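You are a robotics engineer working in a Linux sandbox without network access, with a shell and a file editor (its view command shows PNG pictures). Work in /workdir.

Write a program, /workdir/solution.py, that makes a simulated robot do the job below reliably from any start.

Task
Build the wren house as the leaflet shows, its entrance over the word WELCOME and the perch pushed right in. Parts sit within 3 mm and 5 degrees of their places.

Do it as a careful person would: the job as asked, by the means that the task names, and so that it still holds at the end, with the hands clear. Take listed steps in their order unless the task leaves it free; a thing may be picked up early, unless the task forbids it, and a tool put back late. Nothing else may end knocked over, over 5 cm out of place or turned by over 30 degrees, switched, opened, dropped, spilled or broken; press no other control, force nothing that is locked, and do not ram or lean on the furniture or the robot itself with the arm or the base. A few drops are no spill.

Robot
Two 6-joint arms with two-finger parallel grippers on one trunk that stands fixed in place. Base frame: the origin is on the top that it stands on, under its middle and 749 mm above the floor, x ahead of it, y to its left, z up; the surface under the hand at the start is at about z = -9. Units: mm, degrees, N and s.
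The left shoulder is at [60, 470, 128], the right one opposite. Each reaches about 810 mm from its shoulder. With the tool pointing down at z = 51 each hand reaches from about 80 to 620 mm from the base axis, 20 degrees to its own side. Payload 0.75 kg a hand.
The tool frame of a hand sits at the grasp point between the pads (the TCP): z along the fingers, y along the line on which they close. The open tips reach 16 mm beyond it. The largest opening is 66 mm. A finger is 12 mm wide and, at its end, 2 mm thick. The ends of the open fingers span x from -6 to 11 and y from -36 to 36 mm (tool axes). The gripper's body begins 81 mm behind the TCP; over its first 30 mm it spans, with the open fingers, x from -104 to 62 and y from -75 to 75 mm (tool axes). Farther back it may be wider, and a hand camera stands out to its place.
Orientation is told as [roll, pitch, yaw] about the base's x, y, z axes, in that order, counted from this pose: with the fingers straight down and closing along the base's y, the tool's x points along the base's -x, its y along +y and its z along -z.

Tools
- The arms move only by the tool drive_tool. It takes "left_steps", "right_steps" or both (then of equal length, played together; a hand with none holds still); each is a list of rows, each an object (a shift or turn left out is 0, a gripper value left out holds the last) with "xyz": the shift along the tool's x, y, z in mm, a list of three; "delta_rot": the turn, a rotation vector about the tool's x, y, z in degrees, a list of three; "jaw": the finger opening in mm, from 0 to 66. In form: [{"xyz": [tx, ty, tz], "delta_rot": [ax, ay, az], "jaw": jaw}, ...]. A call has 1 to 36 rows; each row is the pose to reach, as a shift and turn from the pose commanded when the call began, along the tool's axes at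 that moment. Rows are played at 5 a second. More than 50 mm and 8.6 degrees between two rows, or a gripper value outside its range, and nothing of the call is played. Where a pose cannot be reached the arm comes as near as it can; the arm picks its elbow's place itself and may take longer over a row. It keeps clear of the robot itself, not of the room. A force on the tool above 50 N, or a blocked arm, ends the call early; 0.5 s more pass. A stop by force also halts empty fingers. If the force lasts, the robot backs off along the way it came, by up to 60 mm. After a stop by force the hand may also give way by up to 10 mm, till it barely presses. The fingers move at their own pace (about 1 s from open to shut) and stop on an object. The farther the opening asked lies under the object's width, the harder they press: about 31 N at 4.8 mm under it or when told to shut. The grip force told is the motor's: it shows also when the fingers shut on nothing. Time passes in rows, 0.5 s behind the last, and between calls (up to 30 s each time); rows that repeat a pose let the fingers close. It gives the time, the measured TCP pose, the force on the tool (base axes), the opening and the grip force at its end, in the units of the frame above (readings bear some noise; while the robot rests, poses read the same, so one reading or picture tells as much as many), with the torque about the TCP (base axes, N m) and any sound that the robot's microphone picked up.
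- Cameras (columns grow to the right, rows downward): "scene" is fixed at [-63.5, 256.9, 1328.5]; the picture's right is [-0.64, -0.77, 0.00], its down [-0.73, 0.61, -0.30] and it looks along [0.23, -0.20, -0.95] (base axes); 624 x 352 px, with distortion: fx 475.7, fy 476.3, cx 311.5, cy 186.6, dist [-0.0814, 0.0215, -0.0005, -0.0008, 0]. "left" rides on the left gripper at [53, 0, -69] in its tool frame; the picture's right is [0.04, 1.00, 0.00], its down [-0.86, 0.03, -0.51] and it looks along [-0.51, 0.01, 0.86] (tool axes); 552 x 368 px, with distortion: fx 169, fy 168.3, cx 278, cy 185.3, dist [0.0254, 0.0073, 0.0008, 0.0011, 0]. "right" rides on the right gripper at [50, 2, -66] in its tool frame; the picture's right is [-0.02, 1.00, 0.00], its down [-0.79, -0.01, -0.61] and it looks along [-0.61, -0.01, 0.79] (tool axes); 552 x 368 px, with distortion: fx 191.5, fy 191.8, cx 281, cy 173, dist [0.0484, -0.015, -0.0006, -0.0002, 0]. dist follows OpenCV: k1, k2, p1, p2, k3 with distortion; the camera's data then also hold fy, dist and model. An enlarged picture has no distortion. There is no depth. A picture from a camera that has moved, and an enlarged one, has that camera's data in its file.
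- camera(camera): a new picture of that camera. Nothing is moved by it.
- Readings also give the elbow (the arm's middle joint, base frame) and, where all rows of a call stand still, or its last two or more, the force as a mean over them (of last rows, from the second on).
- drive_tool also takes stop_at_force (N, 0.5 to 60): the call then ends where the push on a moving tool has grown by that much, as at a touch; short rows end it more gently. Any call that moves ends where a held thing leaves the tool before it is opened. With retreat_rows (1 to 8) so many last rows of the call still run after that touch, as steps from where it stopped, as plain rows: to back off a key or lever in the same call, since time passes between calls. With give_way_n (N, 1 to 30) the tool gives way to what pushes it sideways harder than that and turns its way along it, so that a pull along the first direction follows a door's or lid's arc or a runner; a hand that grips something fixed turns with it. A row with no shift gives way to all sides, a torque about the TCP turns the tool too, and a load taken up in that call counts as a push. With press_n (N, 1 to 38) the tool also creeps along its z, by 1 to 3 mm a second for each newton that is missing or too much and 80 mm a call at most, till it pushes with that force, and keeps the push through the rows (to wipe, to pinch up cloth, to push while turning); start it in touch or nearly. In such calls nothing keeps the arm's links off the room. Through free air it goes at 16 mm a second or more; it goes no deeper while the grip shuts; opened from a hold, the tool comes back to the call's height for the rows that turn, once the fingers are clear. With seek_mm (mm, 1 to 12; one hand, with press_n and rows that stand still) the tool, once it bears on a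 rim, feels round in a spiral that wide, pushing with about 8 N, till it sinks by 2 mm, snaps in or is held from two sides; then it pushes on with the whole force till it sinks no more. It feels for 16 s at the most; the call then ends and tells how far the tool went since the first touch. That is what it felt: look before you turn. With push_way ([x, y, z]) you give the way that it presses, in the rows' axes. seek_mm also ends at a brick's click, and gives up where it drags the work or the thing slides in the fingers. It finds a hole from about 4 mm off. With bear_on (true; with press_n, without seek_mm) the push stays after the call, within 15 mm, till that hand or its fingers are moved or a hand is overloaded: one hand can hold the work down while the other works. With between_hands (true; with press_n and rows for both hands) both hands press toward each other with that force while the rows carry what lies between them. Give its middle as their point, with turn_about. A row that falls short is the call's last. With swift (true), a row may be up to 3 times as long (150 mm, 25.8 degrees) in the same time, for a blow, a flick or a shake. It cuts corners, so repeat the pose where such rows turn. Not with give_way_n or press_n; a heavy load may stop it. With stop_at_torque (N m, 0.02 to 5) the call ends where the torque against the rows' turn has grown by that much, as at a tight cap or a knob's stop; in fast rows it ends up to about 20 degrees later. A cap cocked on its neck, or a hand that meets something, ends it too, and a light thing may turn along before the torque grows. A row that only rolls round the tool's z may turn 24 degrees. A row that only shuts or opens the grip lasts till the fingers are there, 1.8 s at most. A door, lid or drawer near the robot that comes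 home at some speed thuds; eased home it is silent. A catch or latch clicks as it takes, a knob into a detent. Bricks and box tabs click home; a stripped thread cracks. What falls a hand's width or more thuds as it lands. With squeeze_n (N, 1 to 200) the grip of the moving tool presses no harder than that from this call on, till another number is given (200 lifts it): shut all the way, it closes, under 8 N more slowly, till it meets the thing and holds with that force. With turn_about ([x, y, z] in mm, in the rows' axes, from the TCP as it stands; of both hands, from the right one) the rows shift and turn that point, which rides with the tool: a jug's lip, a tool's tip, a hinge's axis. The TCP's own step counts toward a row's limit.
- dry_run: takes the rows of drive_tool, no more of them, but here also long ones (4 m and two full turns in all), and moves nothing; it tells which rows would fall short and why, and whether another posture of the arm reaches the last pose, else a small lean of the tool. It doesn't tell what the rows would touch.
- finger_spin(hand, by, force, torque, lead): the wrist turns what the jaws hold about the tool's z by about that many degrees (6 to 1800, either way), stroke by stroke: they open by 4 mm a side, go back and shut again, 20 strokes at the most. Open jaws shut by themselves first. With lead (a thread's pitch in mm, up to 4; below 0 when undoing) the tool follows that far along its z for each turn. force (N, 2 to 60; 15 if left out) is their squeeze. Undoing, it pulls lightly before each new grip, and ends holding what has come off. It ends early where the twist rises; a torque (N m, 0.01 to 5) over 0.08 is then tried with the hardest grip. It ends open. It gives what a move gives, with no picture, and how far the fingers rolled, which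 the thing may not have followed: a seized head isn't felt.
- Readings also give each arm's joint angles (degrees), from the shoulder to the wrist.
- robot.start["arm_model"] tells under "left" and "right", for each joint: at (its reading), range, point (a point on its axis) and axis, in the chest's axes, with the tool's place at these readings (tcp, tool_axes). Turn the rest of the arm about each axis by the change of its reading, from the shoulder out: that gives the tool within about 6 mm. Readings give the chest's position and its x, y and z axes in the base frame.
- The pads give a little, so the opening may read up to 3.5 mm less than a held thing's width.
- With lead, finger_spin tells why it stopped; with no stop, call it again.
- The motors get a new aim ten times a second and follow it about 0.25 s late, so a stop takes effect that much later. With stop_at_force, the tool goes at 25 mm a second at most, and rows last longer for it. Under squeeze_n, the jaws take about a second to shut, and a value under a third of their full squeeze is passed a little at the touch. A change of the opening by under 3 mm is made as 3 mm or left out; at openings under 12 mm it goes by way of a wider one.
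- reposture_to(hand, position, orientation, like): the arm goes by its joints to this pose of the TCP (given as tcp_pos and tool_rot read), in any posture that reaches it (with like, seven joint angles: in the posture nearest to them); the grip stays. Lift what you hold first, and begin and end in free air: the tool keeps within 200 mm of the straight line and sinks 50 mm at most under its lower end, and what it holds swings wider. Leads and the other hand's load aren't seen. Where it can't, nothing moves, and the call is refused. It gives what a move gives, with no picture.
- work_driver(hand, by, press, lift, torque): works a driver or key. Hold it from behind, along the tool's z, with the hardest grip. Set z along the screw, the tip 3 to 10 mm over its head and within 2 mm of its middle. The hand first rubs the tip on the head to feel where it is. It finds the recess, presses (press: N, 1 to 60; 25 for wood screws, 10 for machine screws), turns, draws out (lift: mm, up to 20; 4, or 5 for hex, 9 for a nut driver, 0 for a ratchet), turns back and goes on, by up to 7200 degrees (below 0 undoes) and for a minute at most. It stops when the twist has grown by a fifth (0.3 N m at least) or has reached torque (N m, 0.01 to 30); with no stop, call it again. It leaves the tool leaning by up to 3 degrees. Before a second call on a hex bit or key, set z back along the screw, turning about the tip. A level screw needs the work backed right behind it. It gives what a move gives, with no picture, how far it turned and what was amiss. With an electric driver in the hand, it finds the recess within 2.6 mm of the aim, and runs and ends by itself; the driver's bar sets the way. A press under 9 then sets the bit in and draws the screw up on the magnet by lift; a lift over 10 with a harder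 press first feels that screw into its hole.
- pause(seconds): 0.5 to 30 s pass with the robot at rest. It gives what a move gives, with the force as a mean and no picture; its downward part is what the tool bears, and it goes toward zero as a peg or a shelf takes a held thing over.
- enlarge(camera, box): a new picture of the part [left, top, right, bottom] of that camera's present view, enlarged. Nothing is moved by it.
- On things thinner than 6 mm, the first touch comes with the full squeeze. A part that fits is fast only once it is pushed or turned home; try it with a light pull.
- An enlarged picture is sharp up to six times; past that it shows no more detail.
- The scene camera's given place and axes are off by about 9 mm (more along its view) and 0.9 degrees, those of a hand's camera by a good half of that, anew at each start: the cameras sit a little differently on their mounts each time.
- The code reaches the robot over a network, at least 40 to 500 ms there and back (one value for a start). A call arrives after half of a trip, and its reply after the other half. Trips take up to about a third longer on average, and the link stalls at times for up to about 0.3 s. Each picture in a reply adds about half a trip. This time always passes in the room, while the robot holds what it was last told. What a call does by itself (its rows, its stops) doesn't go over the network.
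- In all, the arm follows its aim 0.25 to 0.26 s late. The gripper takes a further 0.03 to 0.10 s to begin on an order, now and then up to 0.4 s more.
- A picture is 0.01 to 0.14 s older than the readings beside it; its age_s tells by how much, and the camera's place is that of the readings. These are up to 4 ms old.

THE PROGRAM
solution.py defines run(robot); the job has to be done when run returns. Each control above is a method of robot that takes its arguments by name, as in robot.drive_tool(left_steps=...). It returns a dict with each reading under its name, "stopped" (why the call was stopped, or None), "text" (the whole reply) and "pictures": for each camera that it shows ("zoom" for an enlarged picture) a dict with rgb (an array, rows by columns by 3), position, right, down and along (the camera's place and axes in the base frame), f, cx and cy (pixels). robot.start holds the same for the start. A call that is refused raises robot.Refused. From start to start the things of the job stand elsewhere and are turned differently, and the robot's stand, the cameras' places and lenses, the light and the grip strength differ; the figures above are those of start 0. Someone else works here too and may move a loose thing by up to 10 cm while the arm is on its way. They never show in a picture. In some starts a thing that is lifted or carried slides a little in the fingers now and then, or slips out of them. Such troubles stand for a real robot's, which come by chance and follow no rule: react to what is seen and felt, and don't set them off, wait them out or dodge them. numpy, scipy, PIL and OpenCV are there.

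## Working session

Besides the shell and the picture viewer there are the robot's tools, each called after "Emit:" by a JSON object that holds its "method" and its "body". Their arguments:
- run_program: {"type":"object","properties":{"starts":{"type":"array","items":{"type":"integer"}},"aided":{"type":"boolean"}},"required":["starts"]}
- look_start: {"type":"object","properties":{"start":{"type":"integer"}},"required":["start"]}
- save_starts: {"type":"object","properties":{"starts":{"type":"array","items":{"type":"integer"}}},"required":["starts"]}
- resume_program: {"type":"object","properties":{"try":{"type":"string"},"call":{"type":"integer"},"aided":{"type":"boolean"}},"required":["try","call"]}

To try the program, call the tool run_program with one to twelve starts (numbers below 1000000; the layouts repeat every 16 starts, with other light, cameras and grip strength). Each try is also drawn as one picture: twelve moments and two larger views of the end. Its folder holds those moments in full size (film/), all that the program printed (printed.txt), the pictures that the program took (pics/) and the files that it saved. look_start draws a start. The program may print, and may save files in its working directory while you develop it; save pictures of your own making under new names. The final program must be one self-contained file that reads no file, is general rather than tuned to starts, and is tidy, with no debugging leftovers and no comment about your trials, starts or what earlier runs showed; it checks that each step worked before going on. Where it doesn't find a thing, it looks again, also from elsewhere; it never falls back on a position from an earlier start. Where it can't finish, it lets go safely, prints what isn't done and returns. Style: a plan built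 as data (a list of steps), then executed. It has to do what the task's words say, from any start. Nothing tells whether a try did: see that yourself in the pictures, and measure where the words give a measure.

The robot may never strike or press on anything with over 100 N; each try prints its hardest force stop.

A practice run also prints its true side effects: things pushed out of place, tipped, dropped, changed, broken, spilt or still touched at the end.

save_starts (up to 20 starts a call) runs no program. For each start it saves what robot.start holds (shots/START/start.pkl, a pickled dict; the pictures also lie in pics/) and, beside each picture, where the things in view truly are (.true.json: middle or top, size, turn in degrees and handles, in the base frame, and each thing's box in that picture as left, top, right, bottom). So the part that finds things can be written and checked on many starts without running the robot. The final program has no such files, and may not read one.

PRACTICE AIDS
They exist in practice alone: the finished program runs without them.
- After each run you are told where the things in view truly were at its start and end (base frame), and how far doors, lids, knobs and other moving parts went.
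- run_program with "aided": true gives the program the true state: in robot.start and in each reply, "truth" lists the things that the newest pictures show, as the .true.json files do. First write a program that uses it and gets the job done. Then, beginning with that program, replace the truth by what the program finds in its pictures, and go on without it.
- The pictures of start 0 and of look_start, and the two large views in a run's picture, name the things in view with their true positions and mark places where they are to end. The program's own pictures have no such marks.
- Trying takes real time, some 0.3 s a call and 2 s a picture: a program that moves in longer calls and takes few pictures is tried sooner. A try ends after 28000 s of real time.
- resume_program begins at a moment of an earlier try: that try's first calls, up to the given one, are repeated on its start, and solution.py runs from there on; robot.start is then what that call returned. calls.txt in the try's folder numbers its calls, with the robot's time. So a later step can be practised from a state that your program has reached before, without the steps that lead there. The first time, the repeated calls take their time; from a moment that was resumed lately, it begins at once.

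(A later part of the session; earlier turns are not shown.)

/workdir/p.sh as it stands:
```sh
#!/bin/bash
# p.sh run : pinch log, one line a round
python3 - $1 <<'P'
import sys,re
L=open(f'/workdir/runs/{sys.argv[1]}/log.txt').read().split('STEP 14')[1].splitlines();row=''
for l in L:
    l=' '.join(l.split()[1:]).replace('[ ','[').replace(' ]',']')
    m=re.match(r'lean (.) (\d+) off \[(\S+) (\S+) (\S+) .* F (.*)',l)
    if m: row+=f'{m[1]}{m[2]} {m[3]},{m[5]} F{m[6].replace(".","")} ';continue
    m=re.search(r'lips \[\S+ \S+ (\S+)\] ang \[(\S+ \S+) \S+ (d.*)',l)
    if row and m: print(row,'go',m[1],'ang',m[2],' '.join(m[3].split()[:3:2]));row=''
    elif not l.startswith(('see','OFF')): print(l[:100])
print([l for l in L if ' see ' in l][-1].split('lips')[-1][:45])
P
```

View /workdir/pics/a.png

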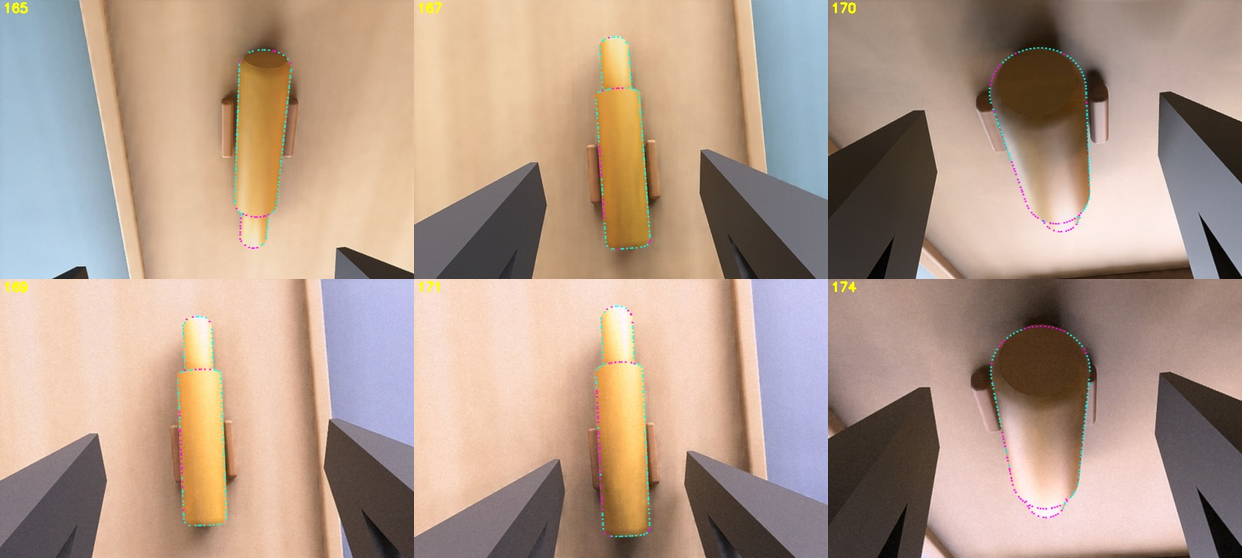

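```bash
cd /workdir && cat src/e_world.py
```

```text
# ---------------------------------------------------------------- what is where

def twists(origin, axes=np.eye(3)):
    """The motion (about the base origin) of a mm along and a degree about each of three axes through a point."""
    spin = np.radians(axes)
    return np.block([[axes, np.cross(origin, spin.T).T], [np.zeros((3, 3)), spin]])


class Belief:
    """A Kalman filter over everything that isn't known exactly."""

    def __init__(self):
        self.mean, self.cov = np.zeros(0), np.zeros((0, 0))

    def add(self, sigmas):
        slots = len(self.mean) + np.arange(len(sigmas))
        self.mean, self.cov = np.pad(self.mean, (0, len(sigmas))), np.pad(self.cov, (0, len(sigmas)))
        self.loosen(slots, sigmas)
        return slots

    def loosen(self, slots, sigmas, keep=1.):
        self.mean[slots] *= keep
        self.cov[slots] *= keep
        self.cov[:, slots] *= keep
        spread = np.diag(sigmas) if np.ndim(sigmas) == 1 else sigmas
        self.cov[np.ix_(slots, slots)] += spread @ spread.T

    def columns(self, slots, block):
        full = np.zeros((len(block), len(self.mean)))
        full[:, slots] = block
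        return full

    def posterior(self, H):
        cov = np.linalg.solve(np.eye(len(H)) + self.cov @ H, self.cov)
        return (cov + cov.T) / 2

    def step(self, prior, H, g):
        """One Gauss-Newton step on normal equations that were set up at the present mean."""
        self.mean = prior + self.posterior(H) @ (g + H @ (self.mean - prior))


class Hand:
    """Where an arm's tool and camera truly are: the readings, corrected by what the pictures have shown."""

    PLAY = np.array([0.6, 0.6, 0.6, 0.15, 0.15, 0.15])

    def __init__(self, belief, arm):
        self.belief, self.arm = belief, arm
        self.base = belief.add([3., 3., 3., 0.3, 0.3, 0.3])
        self.joints = belief.add([0.4, 0.6, 0.8, 3.5, 3.5, 3.5])
        self.play = belief.add(self.PLAY)
        self.mount = belief.add([3.5, 3.5, 4., 0.4, 0.4, 0.4])
        self.seen_at, self.cast = arm.q, np.zeros(2)

    def stand(self):
        return nudge(pose(self.arm.shoulder), self.belief.mean[self.base]) @ pose(-self.arm.shoulder)

    def links(self, q):
        stand = self.stand()
        return [stand @ T for T in self.arm.links(q + self.belief.mean[self.joints])]

    def pose(self, q=None):
        return nudge(self.links(self.arm.q if q is None else q)[-1], self.belief.mean[self.play])

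    def joints_for(self, T):
        play = self.belief.mean[self.play]
        return self.arm.ik(inv(self.stand()) @ nudge(T, -play)) - self.belief.mean[self.joints]

    def motions(self, q=None):
        links = self.links(self.arm.q if q is None else q)
        joints = [twists(T[:3, 3], T[:3, :3])[:, k] for T, k in zip(links, (5, 4, 4, 5, 4, 5))]
        block = np.c_[twists(self.arm.shoulder), np.transpose(joints), twists(links[-1][:3, 3])]
        return self.belief.columns(np.r_[self.base, self.joints, self.play], block)

    def lens(self):
        return nudge(self.arm.told_mount, self.belief.mean[self.mount])

    def camera(self, q=None):
        return self.pose(q) @ self.lens()

    def camera_motions(self, q):
        return self.motions(q) + self.belief.columns(self.mount, twists(self.camera(q)[:3, 3], self.pose(q)[:3, :3]))

    def fingers(self, q, width):
        return [Solid(shape, self.pose(q) @ shift(y=side * width / 2)) for side, shape in FINGERS.items()]

    def solids(self, q, width):
        return self.fingers(q, width) + [Solid(PALM, self.pose(q)), Solid(FOREARM, self.links(q)[2])]

    def arrive(self, q):
        """What the correction leaves unexplained changes with the posture."""
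        mm, degrees = apart(self.arm.fk(self.seen_at), self.arm.fk(q))
        way = (mm + 2 * degrees) / 120.
        keep = np.exp(-way ** 2 - 0.3 * way)
        self.belief.loosen(self.play, self.PLAY * np.sqrt(1 - keep ** 2), keep)
        self.seen_at = q


class Solid:
    """A shape at a place."""

    def __init__(self, shape, T, scale=1.):
        self.shape, self.T, self.scale = shape, T, scale
        self.middle, self.radius = self.outward(shape.middle), shape.radius * scale

    def outward(self, points):
        return apply(self.T, points * self.scale)

    def inward(self, points):
        return apply(inv(self.T), points) / self.scale

    def lowest(self):
        return self.outward(self.shape.hull)[:, 2].min()

    def hides(self, eye, points):
        eye = self.inward(eye)
        rays = self.inward(points) - eye
        lengths = np.linalg.norm(rays, axis=1)
        rays, towards = unit(rays), self.shape.middle - eye
        near = np.flatnonzero(towards @ towards - (rays @ towards) ** 2 < self.shape.radius ** 2)
        hidden = np.zeros(len(points), bool)
        if len(near):
            planes, starts = self.shape.planes, self.shape.starts
            slopes = rays[near] @ planes[:, :3].T + 1e-12
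            cuts = -(planes[:, :3] @ eye + planes[:, 3] + 0.03) / slopes
            enter = np.maximum.reduceat(np.where(slopes < 0, cuts, 0), starts, 1)
            leave = np.minimum.reduceat(np.where(slopes > 0, cuts, 1e9), starts, 1)
            hidden[near] = ((enter < leave) & (enter < lengths[near, None] - 0.2)).any(1)
        return hidden

    def gaps(self, points, limit):
        """At least how far each point is from the solid, up to the limit."""
        local, gaps = self.inward(points), np.full(len(points), float(limit))
        near = (abs(local - self.shape.middle) < self.shape.half + limit).all(1)
        if near.any():
            heights = local[near] @ self.shape.planes[:, :3].T + self.shape.planes[:, 3]
            gaps[near] = np.minimum(np.maximum.reduceat(heights, self.shape.starts, 1).min(1) * self.scale, limit)
        return gaps

    def overlaps(self, other):
        return any((a.gaps(b.outward(b.shape.core), 1) < 0).mean() > 0.15 for a, b in ((self, other), (other, self)))


RESTING = np.array([4., 4., 4., 0.3, 0.3, 3.])          # how well a part is known that has just been spotted
FALLEN = np.array([4., 4., 4., 4., 4., 3.])             # and one that may lean on something
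NUDGED = np.array([1., 1., 0.05, 0.02, 0.02, 0.6])      # how a thing on the work top may have moved
GRIPPED = np.array([1.5, 0.7, 1.5, 1.5, 3., 1.5])       # how well a part's place in the fingers is known
SEATED = np.array([0.3, 0.3, 0.3, 0.3, 0.3, 0.3])       # the play of a part in its seat


class Part:
    """A part of the kit. Its bearer is a hand, the house's floor, or None for the work top."""

    def __init__(self, world, kind):
        self.world, self.belief, self.kind = world, world.belief, kind
        self.slots = self.belief.add(np.ones(6))
        self.put(None, pose(), np.ones(6))

    @property
    def shape(self):
        return SHAPES[self.kind]

    def put(self, bearer, T, sigmas, pivot=None):
        """Believes the part at T, give or take sigmas along and about the pivot's axes; both in the bearer's frame."""
        self.bearer, self.shown = bearer, 0.85
        self.pivot = pose(T[:3, 3]) if pivot is None else pivot
        self.rest = inv(self.pivot) @ T
        self.loosen(sigmas, 0.)

    def loosen(self, sigmas, keep=1.):
        spread = np.diag(sigmas)
        if self.kind in ROUND:
            spread[3:] -= np.outer(self.rest[:3, 2], self.rest[:3, 2]) @ spread[3:]
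        self.belief.loosen(self.slots, spread, keep)

    def local(self):
        return self.pivot @ nudge(pose(), self.belief.mean[self.slots]) @ self.rest

    def pose(self):
        return self.bearer.pose() @ self.local() if self.bearer else self.local()

    def motions(self):
        T = (self.bearer.pose() if self.bearer else pose()) @ self.pivot @ pose(self.belief.mean[self.slots[:3]])
        own = self.belief.columns(self.slots, twists(T[:3, 3], T[:3, :3]))
        return own + self.bearer.motions() if self.bearer else own

    def family(self):
        return [self] + [part for part in self.world.parts if part.bearer is self]

    def on_work_top(self):
        return self.solid().lowest() < self.world.table + 3.5

    def between_rails(self):
        racked = self.kind in WALLS and self.bearer is None and self.local()[2, 2] > 0.9
        return racked & (self.shape.points[:, 2] < RAIL_HEIGHT)

    def solid(self):
        return Solid(self.shape, self.pose(), self.world.scale())


class Outline:
    """The edges of a part that a picture ought to show, and the edges that it does show near them."""

    SPACING, MOST = 5., 260
    QUIRKS = np.array([0.08, 0.08, 0.08, 0.06, 0.06, 0.06, 0.15, 0.5])     # errors that all its points share

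    def __init__(self, picture, part, screens):
        self.picture, self.part = picture, part
        shape, solid, camera = part.shape, part.solid(), picture.camera()
        M = inv(camera) @ solid.T
        view = unit(solid.inward(camera[:3, 3]) - shape.points)
        a, b = (view * shape.n1).sum(1), (view * shape.n2).sum(1)
        keep = np.flatnonzero(((a * b < 0) | shape.sharp & (np.minimum(a, b) > 0.08)) & ~part.between_rails())
        seen = apply(M, shape.points[keep] * solid.scale)
        along = picture.project(seen + shape.STEP * shape.tangents[keep] @ M[:3, :3].T) - picture.project(seen)
        length = np.linalg.norm(along, axis=1) * picture.shows(seen, 5)
        chosen = shape.rank[keep] < length / max(self.SPACING, length.sum() / self.MOST)
        keep, seen, along = keep[chosen], seen[chosen], along[chosen]
        for screen in screens:
            chosen = ~screen.hides(camera[:3, 3], apply(camera, seen))
            keep, seen, along = keep[chosen], seen[chosen], along[chosen]
        self.points, self.paints, self.rim = shape.points[keep], shape.paints[keep], (a * b)[keep] < 0
        self.uv, self.along = picture.project(seen), unit(along)
        self.across = self.along[:, ::-1] * (-1, 1)
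        out = shape.n1[keep] + shape.n2[keep]
        self.across *= np.where(((picture.project(seen + 0.2 * out @ M[:3, :3].T) - self.uv) * self.across).sum(1) < 0, -1, 1)[:, None]
        side = unit(np.cross(view[keep], shape.tangents[keep]))
        lean = (side * out).sum(1)
        bevel = shape.bevel * (self.paints == shape.paint)
        self.points = self.points - side * (bevel * np.where(self.rim, lean - np.sign(lean), 0.3 * lean))[:, None]
        self.trust = np.where(self.rim, 1., 1 / (1 + 2 * bevel))

    def __len__(self):
        return len(self.points)

    def linearize(self):
        """How far each point has moved across its edge, and how that changes with the part's motion, size and bulge."""
        picture, solid, camera = self.picture, self.part.solid(), self.picture.camera()
        places = solid.outward(self.points)
        seen = apply(inv(camera), places)
        uv = picture.project(seen)
        slope = np.stack([((picture.project(seen + 0.01 * axis) - uv) * self.across).sum(1) * 100 for axis in camera[:3, :3]], 1)
        centre = places.mean(0)
        self.drift = ((uv - self.uv) * self.across).sum(1)
        self.J = np.c_[slope, np.radians(np.cross(places - centre, slope)),
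                       (slope * (places - solid.T[:3, 3])).sum(1) / 100, self.rim]
        motions = self.part.motions() - picture.hand.camera_motions(picture.q)
        self.chain = np.vstack([np.linalg.solve(twists(centre), motions), self.part.belief.columns(self.part.world.size, [[1.], [0.]])])

    def search(self, reach):
        """Finds the steps in colour within reach (pixels) of each point."""
        picture, self.reach = self.picture, reach
        offsets = np.arange(-reach - 4, reach + 5)
        line = self.uv[:, None] + offsets[None, :, None] * self.across[:, None]
        strips = [picture.sample(picture.smooth, line + k * self.along[:, None]) for k in (-2.2, -0.7, 0.7, 2.2)]
        colour, sideways = sum(strips) / 4, (strips[3] - strips[0])[:, 4:-4] / 2.2
        rise = np.linalg.norm(colour[:, 4:-2] - colour[:, 2:-4], axis=-1)
        before, here, after = rise[:, :-2], rise[:, 1:-1], rise[:, 2:]
        self.offsets = offsets[4:-4] + np.clip(0.5 * (before - after) / np.minimum(before - 2 * here + after, -1e-6), -0.5, 0.5)
        clear = (here - np.linalg.norm(sideways, axis=-1) - 1.) / (colour[:, 4:-4].mean(-1) + 40)
        inner, outer = (picture.likeness(c, self.paints[:, None]) for c in (colour[:, 1:-7], colour[:, 7:-1]))
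        fitting = np.where(self.rim[:, None], inner * (1 - 0.5 * outer), 0.6 * np.maximum(inner, outer))
        self.evidence = ((here > before) & (here >= after)) * np.clip(clear / 0.1, 0, 1) * (0.25 + 0.75 * fitting)

    def match(self, tolerance):
        """The miss to the likeliest edge at each point, and that edge's weight."""
        miss = self.offsets - self.drift[:, None]
        weight = self.evidence / (1 + (miss / tolerance) ** 2) ** 2
        best = weight.argmax(1)[:, None]
        return np.take_along_axis(miss, best, 1)[:, 0], np.take_along_axis(weight, best, 1)[:, 0]

    def equations(self, tolerance, slack):
        miss, weight = self.match(tolerance)
        weighed = self.J.T * weight * self.trust / (0.5 * tolerance) ** 2
        H, g = weighed @ self.J, weighed @ miss
        doubt = np.linalg.inv(np.eye(8) + H * (self.QUIRKS + np.pad(slack, (0, 2))) ** 2)
        return self.chain.T @ doubt @ H @ self.chain, self.chain.T @ doubt @ g

    def hits(self, tolerance=1.5):
        return (((abs(self.offsets - self.drift[:, None]) < tolerance) * self.evidence).max(1) / 0.5).clip(0, 1)


class World:
    """The hands and the parts, kept in step with the pictures."""

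    def __init__(self, robot):
        self.robot, self.belief = robot, Belief()
        self.left, self.right = self.hands = [Hand(self.belief, Arm(robot, side)) for side in ("left", "right")]
        self.size = self.belief.add([5.])
        self.parts, self.probe, self.table = [], Part(self, "pot"), -5.
        self.fixtures = [Solid(TRUNK, pose())] + [Solid(SHOULDER, pose(hand.arm.shoulder)) for hand in self.hands]

    def scale(self):
        return 1 + self.belief.mean[self.size[0]] / 100

    def other(self, hand):
        return self.right if hand is self.left else self.left

    def outlines(self, pictures, parts):
        solids, outlines = [part.solid() for part in dict.fromkeys(self.parts + parts)], []
        for picture in pictures:
            screens = picture.hand.fingers(picture.q, picture.width) + solids
            screens += self.other(picture.hand).solids(*picture.other_arm)
            outlines += [Outline(picture, part, screens) for part in parts if picture.may_show(part.solid())]
        outlines = [outline for outline in outlines if len(outline) >= 6]
        for outline in outlines:
            outline.linearize()
        return outlines

    def spread(self, outline, cov):
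        """By how many pixels the outline may be off."""
        return np.sqrt(np.percentile(((outline.J @ (outline.chain @ cov @ outline.chain.T)) * outline.J).sum(1), 90) + 1e-9)

    def align(self, pictures, part):
        """Searches the whole range in which a part (with all it bears) may lie for the place where its edges show."""
        belief, random = self.belief, np.random.default_rng(0)
        slots = np.r_[part.slots, self.size]
        root = np.linalg.cholesky(belief.cov[np.ix_(slots, slots)] + 1e-6 * np.eye(7))
        start = belief.mean[slots].copy()
        for width in (1.3, 0.4):
            outlines = self.outlines(pictures, part.family())
            if not outlines:
                return
            J = np.vstack([o.J @ o.chain[:, slots] for o in outlines]) @ root
            reach = int(np.clip(2.5 * width * np.percentile(np.linalg.norm(J, axis=1), 90), 5, 70))
            for outline in outlines:
                outline.search(reach)
            evidence = np.pad(np.vstack([o.evidence for o in outlines]), ((0, 0), (20, 20))).astype(np.float32)
            stride = 1 + len(J) // 600
            J, evidence = J[::stride], evidence[::stride]
            gone = np.linalg.solve(root, belief.mean[slots] - start)
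            best = np.zeros((1, 7))
            for blur in np.geomspace(max(reach / 7, 1.5), 1., 8):
                jitter = width * 7 * blur / reach * (1 if len(best) == 1 else 0.3)
                guesses = np.vstack([best, best[random.integers(len(best), size=700)] + random.normal(0, jitter, (700, 7))])
                soft = np.max([np.roll(evidence, k, 1) * np.exp(-0.5 * (k / blur) ** 2) for k in range(-int(2 * blur), int(2 * blur) + 1)], 0)
                columns = np.clip(np.rint(J @ guesses.T) + reach + 20, 0, soft.shape[1] - 1).astype(int)
                scores = np.take_along_axis(soft, columns, 1).sum(0) - 0.002 * len(J) * ((guesses + gone) ** 2).sum(1)
                best = guesses[np.argsort(-scores)[:25]]
            belief.mean[slots] += root @ best[0]

    def see(self, pictures, loose=(), parts=None):
        """Fits the belief to pictures; tells for each part, with all it bears, which share of the edges shows."""
        belief = self.belief
        for picture in pictures:
            picture.hand.arrive(picture.q)
        roaming = any(abs(picture.q - picture.hand.seen_at).max() > 1 for picture in pictures)
        prior = belief.mean.copy()
        for part in loose:
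            self.align(pictures, part)
        cov = belief.cov.copy()
        for part in loose:
            cov[part.slots] = cov[:, part.slots] = 0
        for last in (False, True):
            outlines = self.outlines(pictures, self.parts if parts is None else parts)
            spreads = [1.5 if last else np.clip(1.5 * self.spread(o, cov), 2.5, 10) for o in outlines]
            for outline, spread in zip(outlines, spreads):
                outline.search(int(2 * (spread + roaming) + 1))
            for progress in (0., 1.) if last else (0., 0.3, 0.6, 0.9):
                H, g = np.zeros_like(cov), np.zeros_like(prior)
                for outline, spread in zip(outlines, spreads):
                    more = outline.equations(spread ** (1 - progress) * 1.2 ** progress + roaming, Hand.PLAY * roaming)
                    H, g = H + more[0], g + more[1]
                belief.step(prior, H, g)
                for outline in outlines:
                    outline.linearize()
        belief.cov = belief.posterior(H)
        hits = defaultdict(list)
        for outline in outlines:
            for owner in (outline.part, outline.part.bearer):
                hits[owner].extend(outline.hits())
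        return defaultdict(float, {part: sum(found) / (len(found) + 5) for part, found in hits.items()})

    def track(self, pictures, doubts):
        """Follows parts that may have moved so many times as far as usual, and farther if they then show less well."""
        belief, tries = self.belief, []
        for picture in pictures:
            picture.hand.arrive(picture.q)
        mean, cov, poor = belief.mean, belief.cov, []
        for wide in (0, 3, 8):
            belief.mean, belief.cov = mean.copy(), cov.copy()
            for part, doubt in doubts.items():
                more = wide * (part in poor)
                part.loosen(GRIPPED * (doubt + more) if part.bearer else NUDGED * (doubt + more) + 0.6 * bool(more))
                for rider in part.family()[1:]:
                    rider.loosen(SEATED / 4 * (doubt + min(more, 3)) * (1, 1, 1, 1 + 2 * (rider.kind in GABLES), 1, 1))
            shown = self.see(pictures, list(doubts))
            tries.append((sum(shown[part] for part in doubts) - 0.03 * np.sqrt(wide), belief.mean, belief.cov, shown))
            poor += [part for part in doubts if shown[part] < part.shown - 0.12]
            if all(shown[part] >= part.shown - 0.12 for part in poor):
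                break
        _, belief.mean, belief.cov, shown = max(tries, key=lambda result: result[0])
        for part in doubts:
            part.shown = max((part.shown + shown[part]) / 2, 0.7)
        return shown
```

```bash
cd /workdir && ls runs/037_start121 | grep -v '^[sv][0-9]' ; for d in runs/0{29,30,31,32,37}*; do [ -f $d/log.txt ] && sed -n '/STEP 14/,/STEP 15/p' $d/log.txt | grep ' grip ' | awk '{printf "%s ",$3}'; done; echo; ./p.sh 037_start121 | cut -c1-150 | head -150
```

```text
calls.txt
film
film.png
log.txt
pics
printed.txt
rec.pkl
solution.py
state0.pkl
state1.pkl
state10.pkl
state11.pkl
state12.pkl
state13.pkl
state14.pkl
state15.pkl
state16.pkl
state2.pkl
state3.pkl
state4.pkl
state5.pkl
state6.pkl
state7.pkl
state8.pkl
state9.pkl
10.8 10.5 11.4 10.7 10.9 10.3 0.0 0.0 0.0 11.5 0.0 11.7 11.0 10.9 11.4 11.9 0.0 10.9 11.2 11.7 0.0 0.0 11.7 10.1 10.1 10.1 10.1 10.1 10.1 10.1 10.1 10.1 10.1 10.1 11.2 9.9 0.0 17.7 10.7 0.0 11.9 11.6 0.0 0.0 0.0 0.0 0.0 0.0 0.0 0.0 0.0 10.8 11.4 11.0 11.8 0.0 10.8 11.1 11.0 
pushed right in real 1613 cpu 166
grasp right 65.5 jaw 33 tip [-0. -1.1 -28.] z [-0. -1. 0.3] q [75. 71. 98. -141. 136. 54.]
grasp right 4.0 jaw 33 tip [-0. -1.1 -28.] z [-0. -0.8 -0.6] q [69. 102. 12. -158. 144. 34.]
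grip 11.9
grasp right 23.8 jaw 33 tip [0. 1.1 -28.] z [0. 0.8 0.6] q [44. 20. 108. 57. 57. 112.]
grasp right 72.2 jaw 33 tip [0. 1.1 -28.] z [0. 1. 0.3] q [49. 27. 89. 36. 73. -48.]
grasp right 7.7 jaw 33 tip [0. 1.1 -28.] z [0. 1. 0.3] q [49. 27. 89. 36. 73. -48.]
DID set_down
grasp right 7.7 jaw 33 tip [0. 1.1 -28.] z [0. 1. 0.3] q [49. 27. 89. 36. 73. -48.]
grip 11.6
l4 -3.4,0. F[-1 1 -0] r4 -0.3,-0. F[-7 -13 0]  go 16.7 ang -1.4 -0.3 d[0.1 0.2
l6 -3.6,-0.2 F[-3 2 -4] r6 -0.3,0.2 F[-5 -12 1]  go 16.8 ang -1.4 -0.3 d[0.2 0.1
l9 -3.6,-0.2 F[-1 4 -2] r9 -1.,-0.2 F[-2 -12 1]  go 16.5 ang -1.3 -0.7 d[0.1 0.1
l12 1.2,1.5 F[2 4 -1] r12 -1.1,-0.1 F[-8 -21 0]  go 16.3 ang -1.4 -0.9 d[0.3 -0.1
enter False
l4 -3.1,-0.6 F[-1 1 -3] r4 -0.2,-0.1 F[-7 -11 -1]  go 15. ang 0.8 -0. d[-0.6 0.9
l6 -3.4,-0.1 F[2 0 -5] r6 -1.8,0.4 F[-6 -11 -0]  go 14.7 ang 0.5 -0.4 d[-0.6 0.9
l9 -4.3,0.2 F[2 -0 -6] r9 -3.6,0.8 F[-7 -11 -1]  go 15.4 ang 0.7 -1. d[-0.4 0.4
l12 -4.8,0.4 F[2 -0 -8] r12 -5.3,1.6 F[-8 -14 -0]  go 15. ang 0.4 -2.2 d[-0.2 0.1
enter False
l4 -3.4,-0.2 F[-3 0 -3] r4 -0.7,-0.1 F[-8 -11 -2]  go 16.1 ang 0.9 -0.8 d[-0.3 -0.4
l7 -5.3,1.5 F[-1 -0 -1] r7 -2.3,0.1 F[-7 -12 -1]  go 16.2 ang 1.1 -0.9 d[-0.4 -0.3
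l9 -4.7,0.3 F[-0 1 -5] r9 -3.2,1.7 F[-4 -8 0]  go 15.3 ang 2.1 -2.2 d[-0.3 -0.4
l12 -5.2,0.6 F[0 2 -5] r12 -2.1,0.8 F[-9 -17 1]  go 14.9 ang 1. -2.2 d[-0.4 -0.2
letgo
grip 0.0
l4 -3.3,-0.5 F[1 -1 -3] r4 0.3,-0.2 F[-6 -9 3]  go 14.6 ang -1.3 -2.2 d[0.5 0.6
l7 -3.3,-0.4 F[2 0 -5] r7 2.3,-0.9 F[-3 -10 4]  go 14.3 ang -1.7 -3.4 d[0.7 0.8
l9 -3.4,-0.2 F[0 2 -7] r9 2.2,0.6 F[4 -10 4]  go 14.4 ang -1.8 -3.8 d[0.6 0.8
l12 -0.6,-0.3 F[4 6 -5] r12 0.7,-0.2 F[1 -13 4]  go 13.9 ang -0.1 -0.7 d[0.5 1.2
l14 1.1,-0.7 F[3 10 -3] r14 -5.4,-1. F[-4 -19 1]  go 11.7 ang 0.6 4.6 d[0.5 3.2
l14 1.3,-0.7 F[7 10 -6] r14 -5.5,-2.1 F[-10 -22 2]  go 10.9 ang 1.5 5.8 d[0.6 4.
l16 1.9,-0.2 F[6 10 -5] r16 -7.9,6.9 F[-3 -4 1]  go 10.9 ang 3.7 9.8 d[1.8 3.7
tamp
grip 0.0
l4 -0.8,-0.6 F[4 -0 -3] r4 0.1,-0.6 F[-6 -9 2]  go 9.5 ang 1.7 8.6 d[-0.3 -3.3
tamp
grip 0.0
l4 -3.1,-0.1 F[1 3 -2] r4 0.3,-0.9 F[-6 -8 2]  go 9. ang 2.9 9.7 d[-0.8 -4.5
tamp
TROUBLE the perch won't go home
DID reckon
grip 0.0
l4 -3.1,0.4 F[-2 1 -2] r4 1.7,1.9 F[-4 -6 3]  go 10. ang 2.4 8.2 d[-1.3 -5.6
tamp
grip 0.0
l4 -2.5,0.3 F[-2 2 -1] r4 -0.3,-1.1 F[-7 -10 2]  go 9.3 ang 2.8 9. d[-1.6 -3.8
tamp
grip 0.0
l4 0.1,0.4 F[4 3 -4] r4 0.6,-1. F[-3 -10 2]  go 9.5 ang 3.3 8.2 d[-1. -4.9
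tamp
TROUBLE the perch won't go home
DID reckon
grip 0.0
l4 0.1,0.2 F[4 1 -2] r4 -0.3,-1.2 F[-6 -12 2]  go 9.4 ang 2. 7.1 d[-1.4 -4.5
tamp
grip 0.0
l4 -2.8,-0.3 F[1 2 -3] r4 -0.2,-1. F[-6 -9 2]  go 9.6 ang 2.3 7. d[-1. -4.6
tamp
grip 0.0
l4 -1.7,-0.2 F[0 3 -1] r4 -0.,-1.1 F[-6 -11 3]  go 9.5 ang 1.9 6.4 d[-1. -4.6
l6 -1.6,0. F[0 2 -1] r6 3.2,-0.1 F[-9 -13 2]  go 8.9 ang 2.1 0.8 d[-0.3 -4.5
l9 -0.5,0.6 F[-1 7 0] r9 2.6,-0.6 F[-5 -13 -2]  go 8.4 ang 1.3 -3.4 d[0.3 -4.1
l12 0.1,0.5 F[1 8 -2] r12 3.4,-1.2 F[0 -13 -1]  go 8.2 ang 0.3 -5.1 d[0.3 -4.1
l14 -0.8,-0.4 F[2 8 -5] r14 5.7,-0.7 F[3 -13 -2]  go 8. ang -0.9 -7.2 d[0.6 -3.9
l16 -1.,-0.6 F[6 10 -4] r16 2.,-0.1 F[8 -12 -2]  go 5.4 ang -1.4 -4.6 d[0.2 -1.3
l16 -1.,-0.6 F[3 14 -3] r16 -6.,-0.3 F[5 -12 -3]  go 2.1 ang -0.7 2.3 d[-0.3 1.9
l16 1.2,0.8 F[4 12 -1] r16 -0.5,-2.5 F[6 -14 -2]  go 0.6 ang 1.2 1.9 d[-0.4 3.3
l16 1.,0.7 F[3 12 -3] r16 -2.5,-0.8 F[-5 -21 -1]  go 0.4 ang 1.5 2.1 d[-0.5 3.5
l19 1.,0. F[8 14 -4] r19 -2.1,-1.7 F[-6 -25 -4]  go 0.3 ang 1.4 2.2 d[-0.5 3.5
tamp
STEP 15 look the house over real 3522 cpu 298
END
1357|1891s see 266 floor=0.89 @[266.3 22.3 10
```

```bash
cd /workdir && cp -r src src_037 && cat dev/ed.py && cat dev/hook.py
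```

```text
import glob
def sub(old,new,count=1,files=None):
    hits=[f for f in (files or sorted(glob.glob('/workdir/src/*.py'))) if old in open(f).read()]
    n=sum(open(f).read().count(old) for f in hits)
    assert n==count or (count==0 and n),(n,hits,old[:80])
    for f in hits:
        s=open(f).read();open(f,'w').write(s.replace(old,new))
def between(a,b,new,files=None):
    "replace from a (inclusive) up to b (exclusive)"
    hits=[f for f in (files or sorted(glob.glob('/workdir/src/*.py'))) if a in open(f).read()]
    assert len(hits)==1,(hits,a)
    s=open(hits[0]).read();assert s.count(a)==1,a
    i=s.index(a);j=s.index(b,i+len(a)) if b else len(s)
    open(hits[0],'w').write(s[:i]+new+s[j:])
HOOK=['/workdir/dev/hook.py']


# ======== development hook ========
import pickle,time,io,os,traceback,sys
cv2.setNumThreads(1)
np.set_printoptions(suppress=True,linewidth=200,precision=1)
class Dev: sees=0;calls=0;t=0;b=None;seat=None;n=0;step=0;log=None;save=True
def note(*a): print(f'{Dev.calls}|{Dev.t:.0f}s',*a,file=Dev.log,flush=True)
class Rec:
    def __init__(s,robot):
        s.r=robot;s.start=robot.start;s.Refused=robot.Refused;s.f=open('rec.pkl','wb');pickle.dump(dict(robot.start),s.f)
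    def __getattr__(s,name):
        def call(**kw):
            try: r=getattr(s.r,name)(**kw)
            except s.Refused as e: note('REFUSED',name,str(e)[:200]);raise
            if name=='reposture_to' and r['t']-Dev.t>4: note('slow hop',r['t']-Dev.t)
            Dev.calls+=1;Dev.last=r;Dev.t=r.get('t',Dev.t);pickle.dump((name,kw,{k:v for k,v in r.items() if k!='pictures'}),s.f);s.f.flush()
            if r.get('stopped'): note('STOPPED',r['stopped'])
            for l in r['text'].splitlines():
                if 'sound' in l.lower() or 'heard' in l.lower(): note('SOUND',l[:150])
            return r
        return call
def named():
    d={'c'+k:v for k,v in globals().items() if isinstance(v,type) and v.__module__==Builder.__module__}
    d.update({'s'+k:v for k,v in SHAPES.items()},TR=TRUNK,SH=SHOULDER,LE=LEAFLET);d.update({'p%d'%k:s.seat for k,s in enumerate(PLAN) if s.seat});return d
def dump(b,f):
    ids={id(v):k for k,v in named().items()};ids[id(Dev.b.world.robot)]='robot'
    p=pickle.Pickler(open(f,'wb'));p.persistent_id=lambda o:ids.get(id(o));p.dump((b,Dev.calls,Dev.n))
def load(f,robot):
    d=named();d['robot']=robot;u=pickle.Unpickler(open(f,'rb'));u.persistent_load=lambda k:d[k];return u.load()
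def draw_over(w,pic):
    im=pic.rgb.copy()
    for o in w.outlines([pic],w.parts):
        o.search(3)
        for u,h in zip(o.uv,o.hits()): cv2.circle(im,tuple(np.round(u*16).astype(int)),9,(0,255,255) if h>.5 else (255,0,255),-1,cv2.LINE_AA,4)
    return cv2.resize(im,(552,372))
def wrap_method(cls,name,after):
    f=getattr(cls,name,None)
    if f is None: return
    def g(*a,**k):
        r=f(*a,**k);after(r,*a,**k);return r
    setattr(cls,name,g)
def after_see(r,w,pictures,loose=(),*a,**k):
    Dev.n+=1;s='W'*(Dev.sees-1)+' '.join(f'{p.kind[:5]}={r.get(p,0):.2f}' for p in loose)
    for p in loose:
        if p.bearer is not None and Dev.seat and p.kind==Dev.seat.kind:
            s+=' lips '+' '.join(map(str,Dev.b.lips(p,Dev.seat)))+' ang '+str(rotvec(inv(Dev.b.goal(Dev.seat))@p.pose()))+' d'+str(w.belief.mean[p.slots])
        else: s+=' @'+str(np.r_[p.pose()[:3,3],heading(p.pose())])
    note('see',Dev.n,' '.join(s.split()).replace('[ ','['))
    if len(pictures)<=2 and Dev.save:
        im=np.hstack([draw_over(w,p) for p in pictures]);cv2.putText(im,str(Dev.n),(4,16),0,.55,(255,255,0),2)
        cv2.imwrite(f'v{Dev.n:03d}.jpg',im[...,::-1],[1,92])
wrap_method(World,'track',after_see)
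Picture.__getstate__=lambda s:{**{k:v for k,v in s.__dict__.items() if k not in('smooth','rgb')},'png':cv2.imencode('.png',s.rgb,[cv2.IMWRITE_PNG_COMPRESSION,1])[1]}
def _set(s,d):
    s.__dict__.update(d);s.rgb=cv2.imdecode(s.__dict__.pop('png'),1);s.smooth=cv2.GaussianBlur(s.rgb.astype(np.float32),(0,0),0.8)
Picture.__setstate__=_set
_see=World.track
def see_saved(w,pictures,*a,**k):
    if Dev.save: dump((Dev.b,pictures,a,k,Dev.seat),f's{Dev.n+1:03d}.pkl')
    Dev.sees=0;return _see(w,pictures,*a,**k)
wrap_method(World,'see',lambda *a:setattr(Dev,'sees',Dev.sees+1))
World.track=see_saved
wrap_method(Builder,'choose',lambda g,b,*a,**k:g.pilot and note('grasp',g.pilot.arm.side,round(g.cost,1),'jaw',round(g.jaw),'tip',apply(g.grip,FINGERTIP),'z',g.grip[:3,2],'q',g.pilot.hand.joints_for(b.goal(Dev.seat)@g.seat_twin@g.grip).round()))
wrap_method(Arm,'grip',lambda r,a,j:j==0 and note('grip',a.width))
wrap_method(Builder,'enter',lambda r,*a:r or note('enter',r))
for _m in('hold_out','set_down','reckon','refind'): wrap_method(Builder,_m,lambda r,b,p,*a,_m=_m:note('DID',_m,p.pose()[:3].ravel() if _m=='refind' else ''))
wrap_method(Builder,'let_go',lambda *a:note('letgo'))
wrap_method(Builder,'tamp',lambda r,*a:note('tamp'))
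wrap_method(Pilot,'press',lambda r,*a:a[-1] and note('urge',a[-1]))
wrap_method(Arm,'lean',lambda r,a,q,f,*k:note(' lean',a.side[0],round(np.linalg.norm(f)),'off',delta(a.fk(q)@pose(FINGERTIP),a.fk(a.q)@pose(FINGERTIP)),'trim',a.trim,'F',np.round(Dev.last[a.side+'_force'])))
class Inj: flat=set();drop={};move=set();rows=0;rng=None
_play=Arm.play
def play_inj(a,aims,jaw=None):
    load=Dev.b and [p for p in Dev.b.world.parts if isinstance(p.bearer,Hand) and p.bearer.arm is a]
    if load and jaw is None and Dev.step in Inj.drop:
        n=Inj.drop[Dev.step]
        if n<len(aims):
            del Inj.drop[Dev.step];_play(a,aims[:n+1]);note('INJ drop at',load[0].solid().middle);a.grip(a.width+6);a.grip(0);Inj.last=a.width;raise Trouble('left the tool')
        Inj.drop[Dev.step]-=len(aims)
    _play(a,aims,jaw)
Arm.play=play_inj
_pick=Builder.pick
def pick_inj(b,g):
    r=_pick(b,g);p=g.pilot
    if Dev.step in Inj.flat:
        Inj.flat.discard(Dev.step);F=pose(FINGERTIP);T=p.hand.pose()@F;ax=unit(np.cross(T[:3,1],UP))
        Ts=[nudge(T,np.r_[0,0,-15,ax*s*25])@inv(F) for s in Inj.rng.permutation([1,-1])]
        p.slide(max(Ts,key=lambda T:min(5,p.arm.room(p.hand.joints_for(T)))));note('INJ flat');p.arm.grip(p.arm.width+25);p.slide(moved(p.hand.pose(),UP*50));p.arm.grip(0);raise Trouble('left the tool')
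    return r
Builder.pick=pick_inj
def inject_move(b,k):
    r=Inj.rng;w=b.world
    p=b.floor if k<0 or k==1 else b.choose(PLAN[k].seat).part
    T0=p.pose();obs=[q.solid() for q in w.parts if q not in p.family()]+w.fixtures
    for _ in range(300):
        T=nudge(T0,np.r_[r.uniform(30,100)*rot(z=r.uniform(0,360))[0],0,0,r.uniform(-20,20)])
        if least_gap([Solid(p.shape,T,w.scale())],obs,20.)>=20 and 170<T[0,3]<430: break
    p.put(None,T,RESTING/8);note('INJ move',p.kind,T0[:3,3],'believed',T[:3,3])
wrap_method(Builder,'refind',lambda r,b,p:FAULTS and note('TRUTH',p.solid().middle,str([t for t in Dev.last.get('truth',[]) if p.kind.split()[-1] in str(t)])[:400]))
def run(robot):
    if FAULTS:
        r=Inj.rng=np.random.default_rng(int(robot.start['pictures']['scene']['rgb'].sum()));exec(FAULTS)
    Dev.log=open('log.txt','w');robot=Rec(robot);first=0;t0=time.time()
    if RESUME:
        first=RESUME[1];b,Dev.calls,Dev.n=load(f'/workdir/runs/{RESUME[0]}/state{first}.pkl',robot)
    else: b=Builder(robot)
    Dev.b=b
    for p in b.pilots:
        q=p.arm.q;p.arm.read(robot.start)
        if abs(q-p.arm.q).max()>1: p.arm.aim=p.arm.lead(p.arm.q)
    for k,step in list(enumerate(PLAN))[first:LAST]:
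        Dev.seat=step.seat;Dev.step=k;dump(b,f'state{k}.pkl');note('STEP',k,step.title,f'real {time.time()-t0:.0f} cpu {time.process_time():.0f}')
        for m in(k,-k):
            if k and m in Inj.move: inject_move(b,m)
        try: e=b.carry_out(step)
        except Exception: note(traceback.format_exc());print(traceback.format_exc()[-600:]);return
        if e: print('FAILED step',k,e);note('FAILED',e);break
    else:
        dump(b,f'state{k+1}.pkl');note('END')
        note('OFF',' '.join('%s %.1f/%.1f'%(p.kind[:3],*apart(p.pose()@pose(p.shape.middle),b.floor.pose()@b.sized(s.place)@pose(p.shape.middle))) for s,p in b.fitted.items()))
    b.withdraw()
def _init(s,*a):
    if Dev.log: note('TROUBLE',*a)
Trouble.__init__=_init
```

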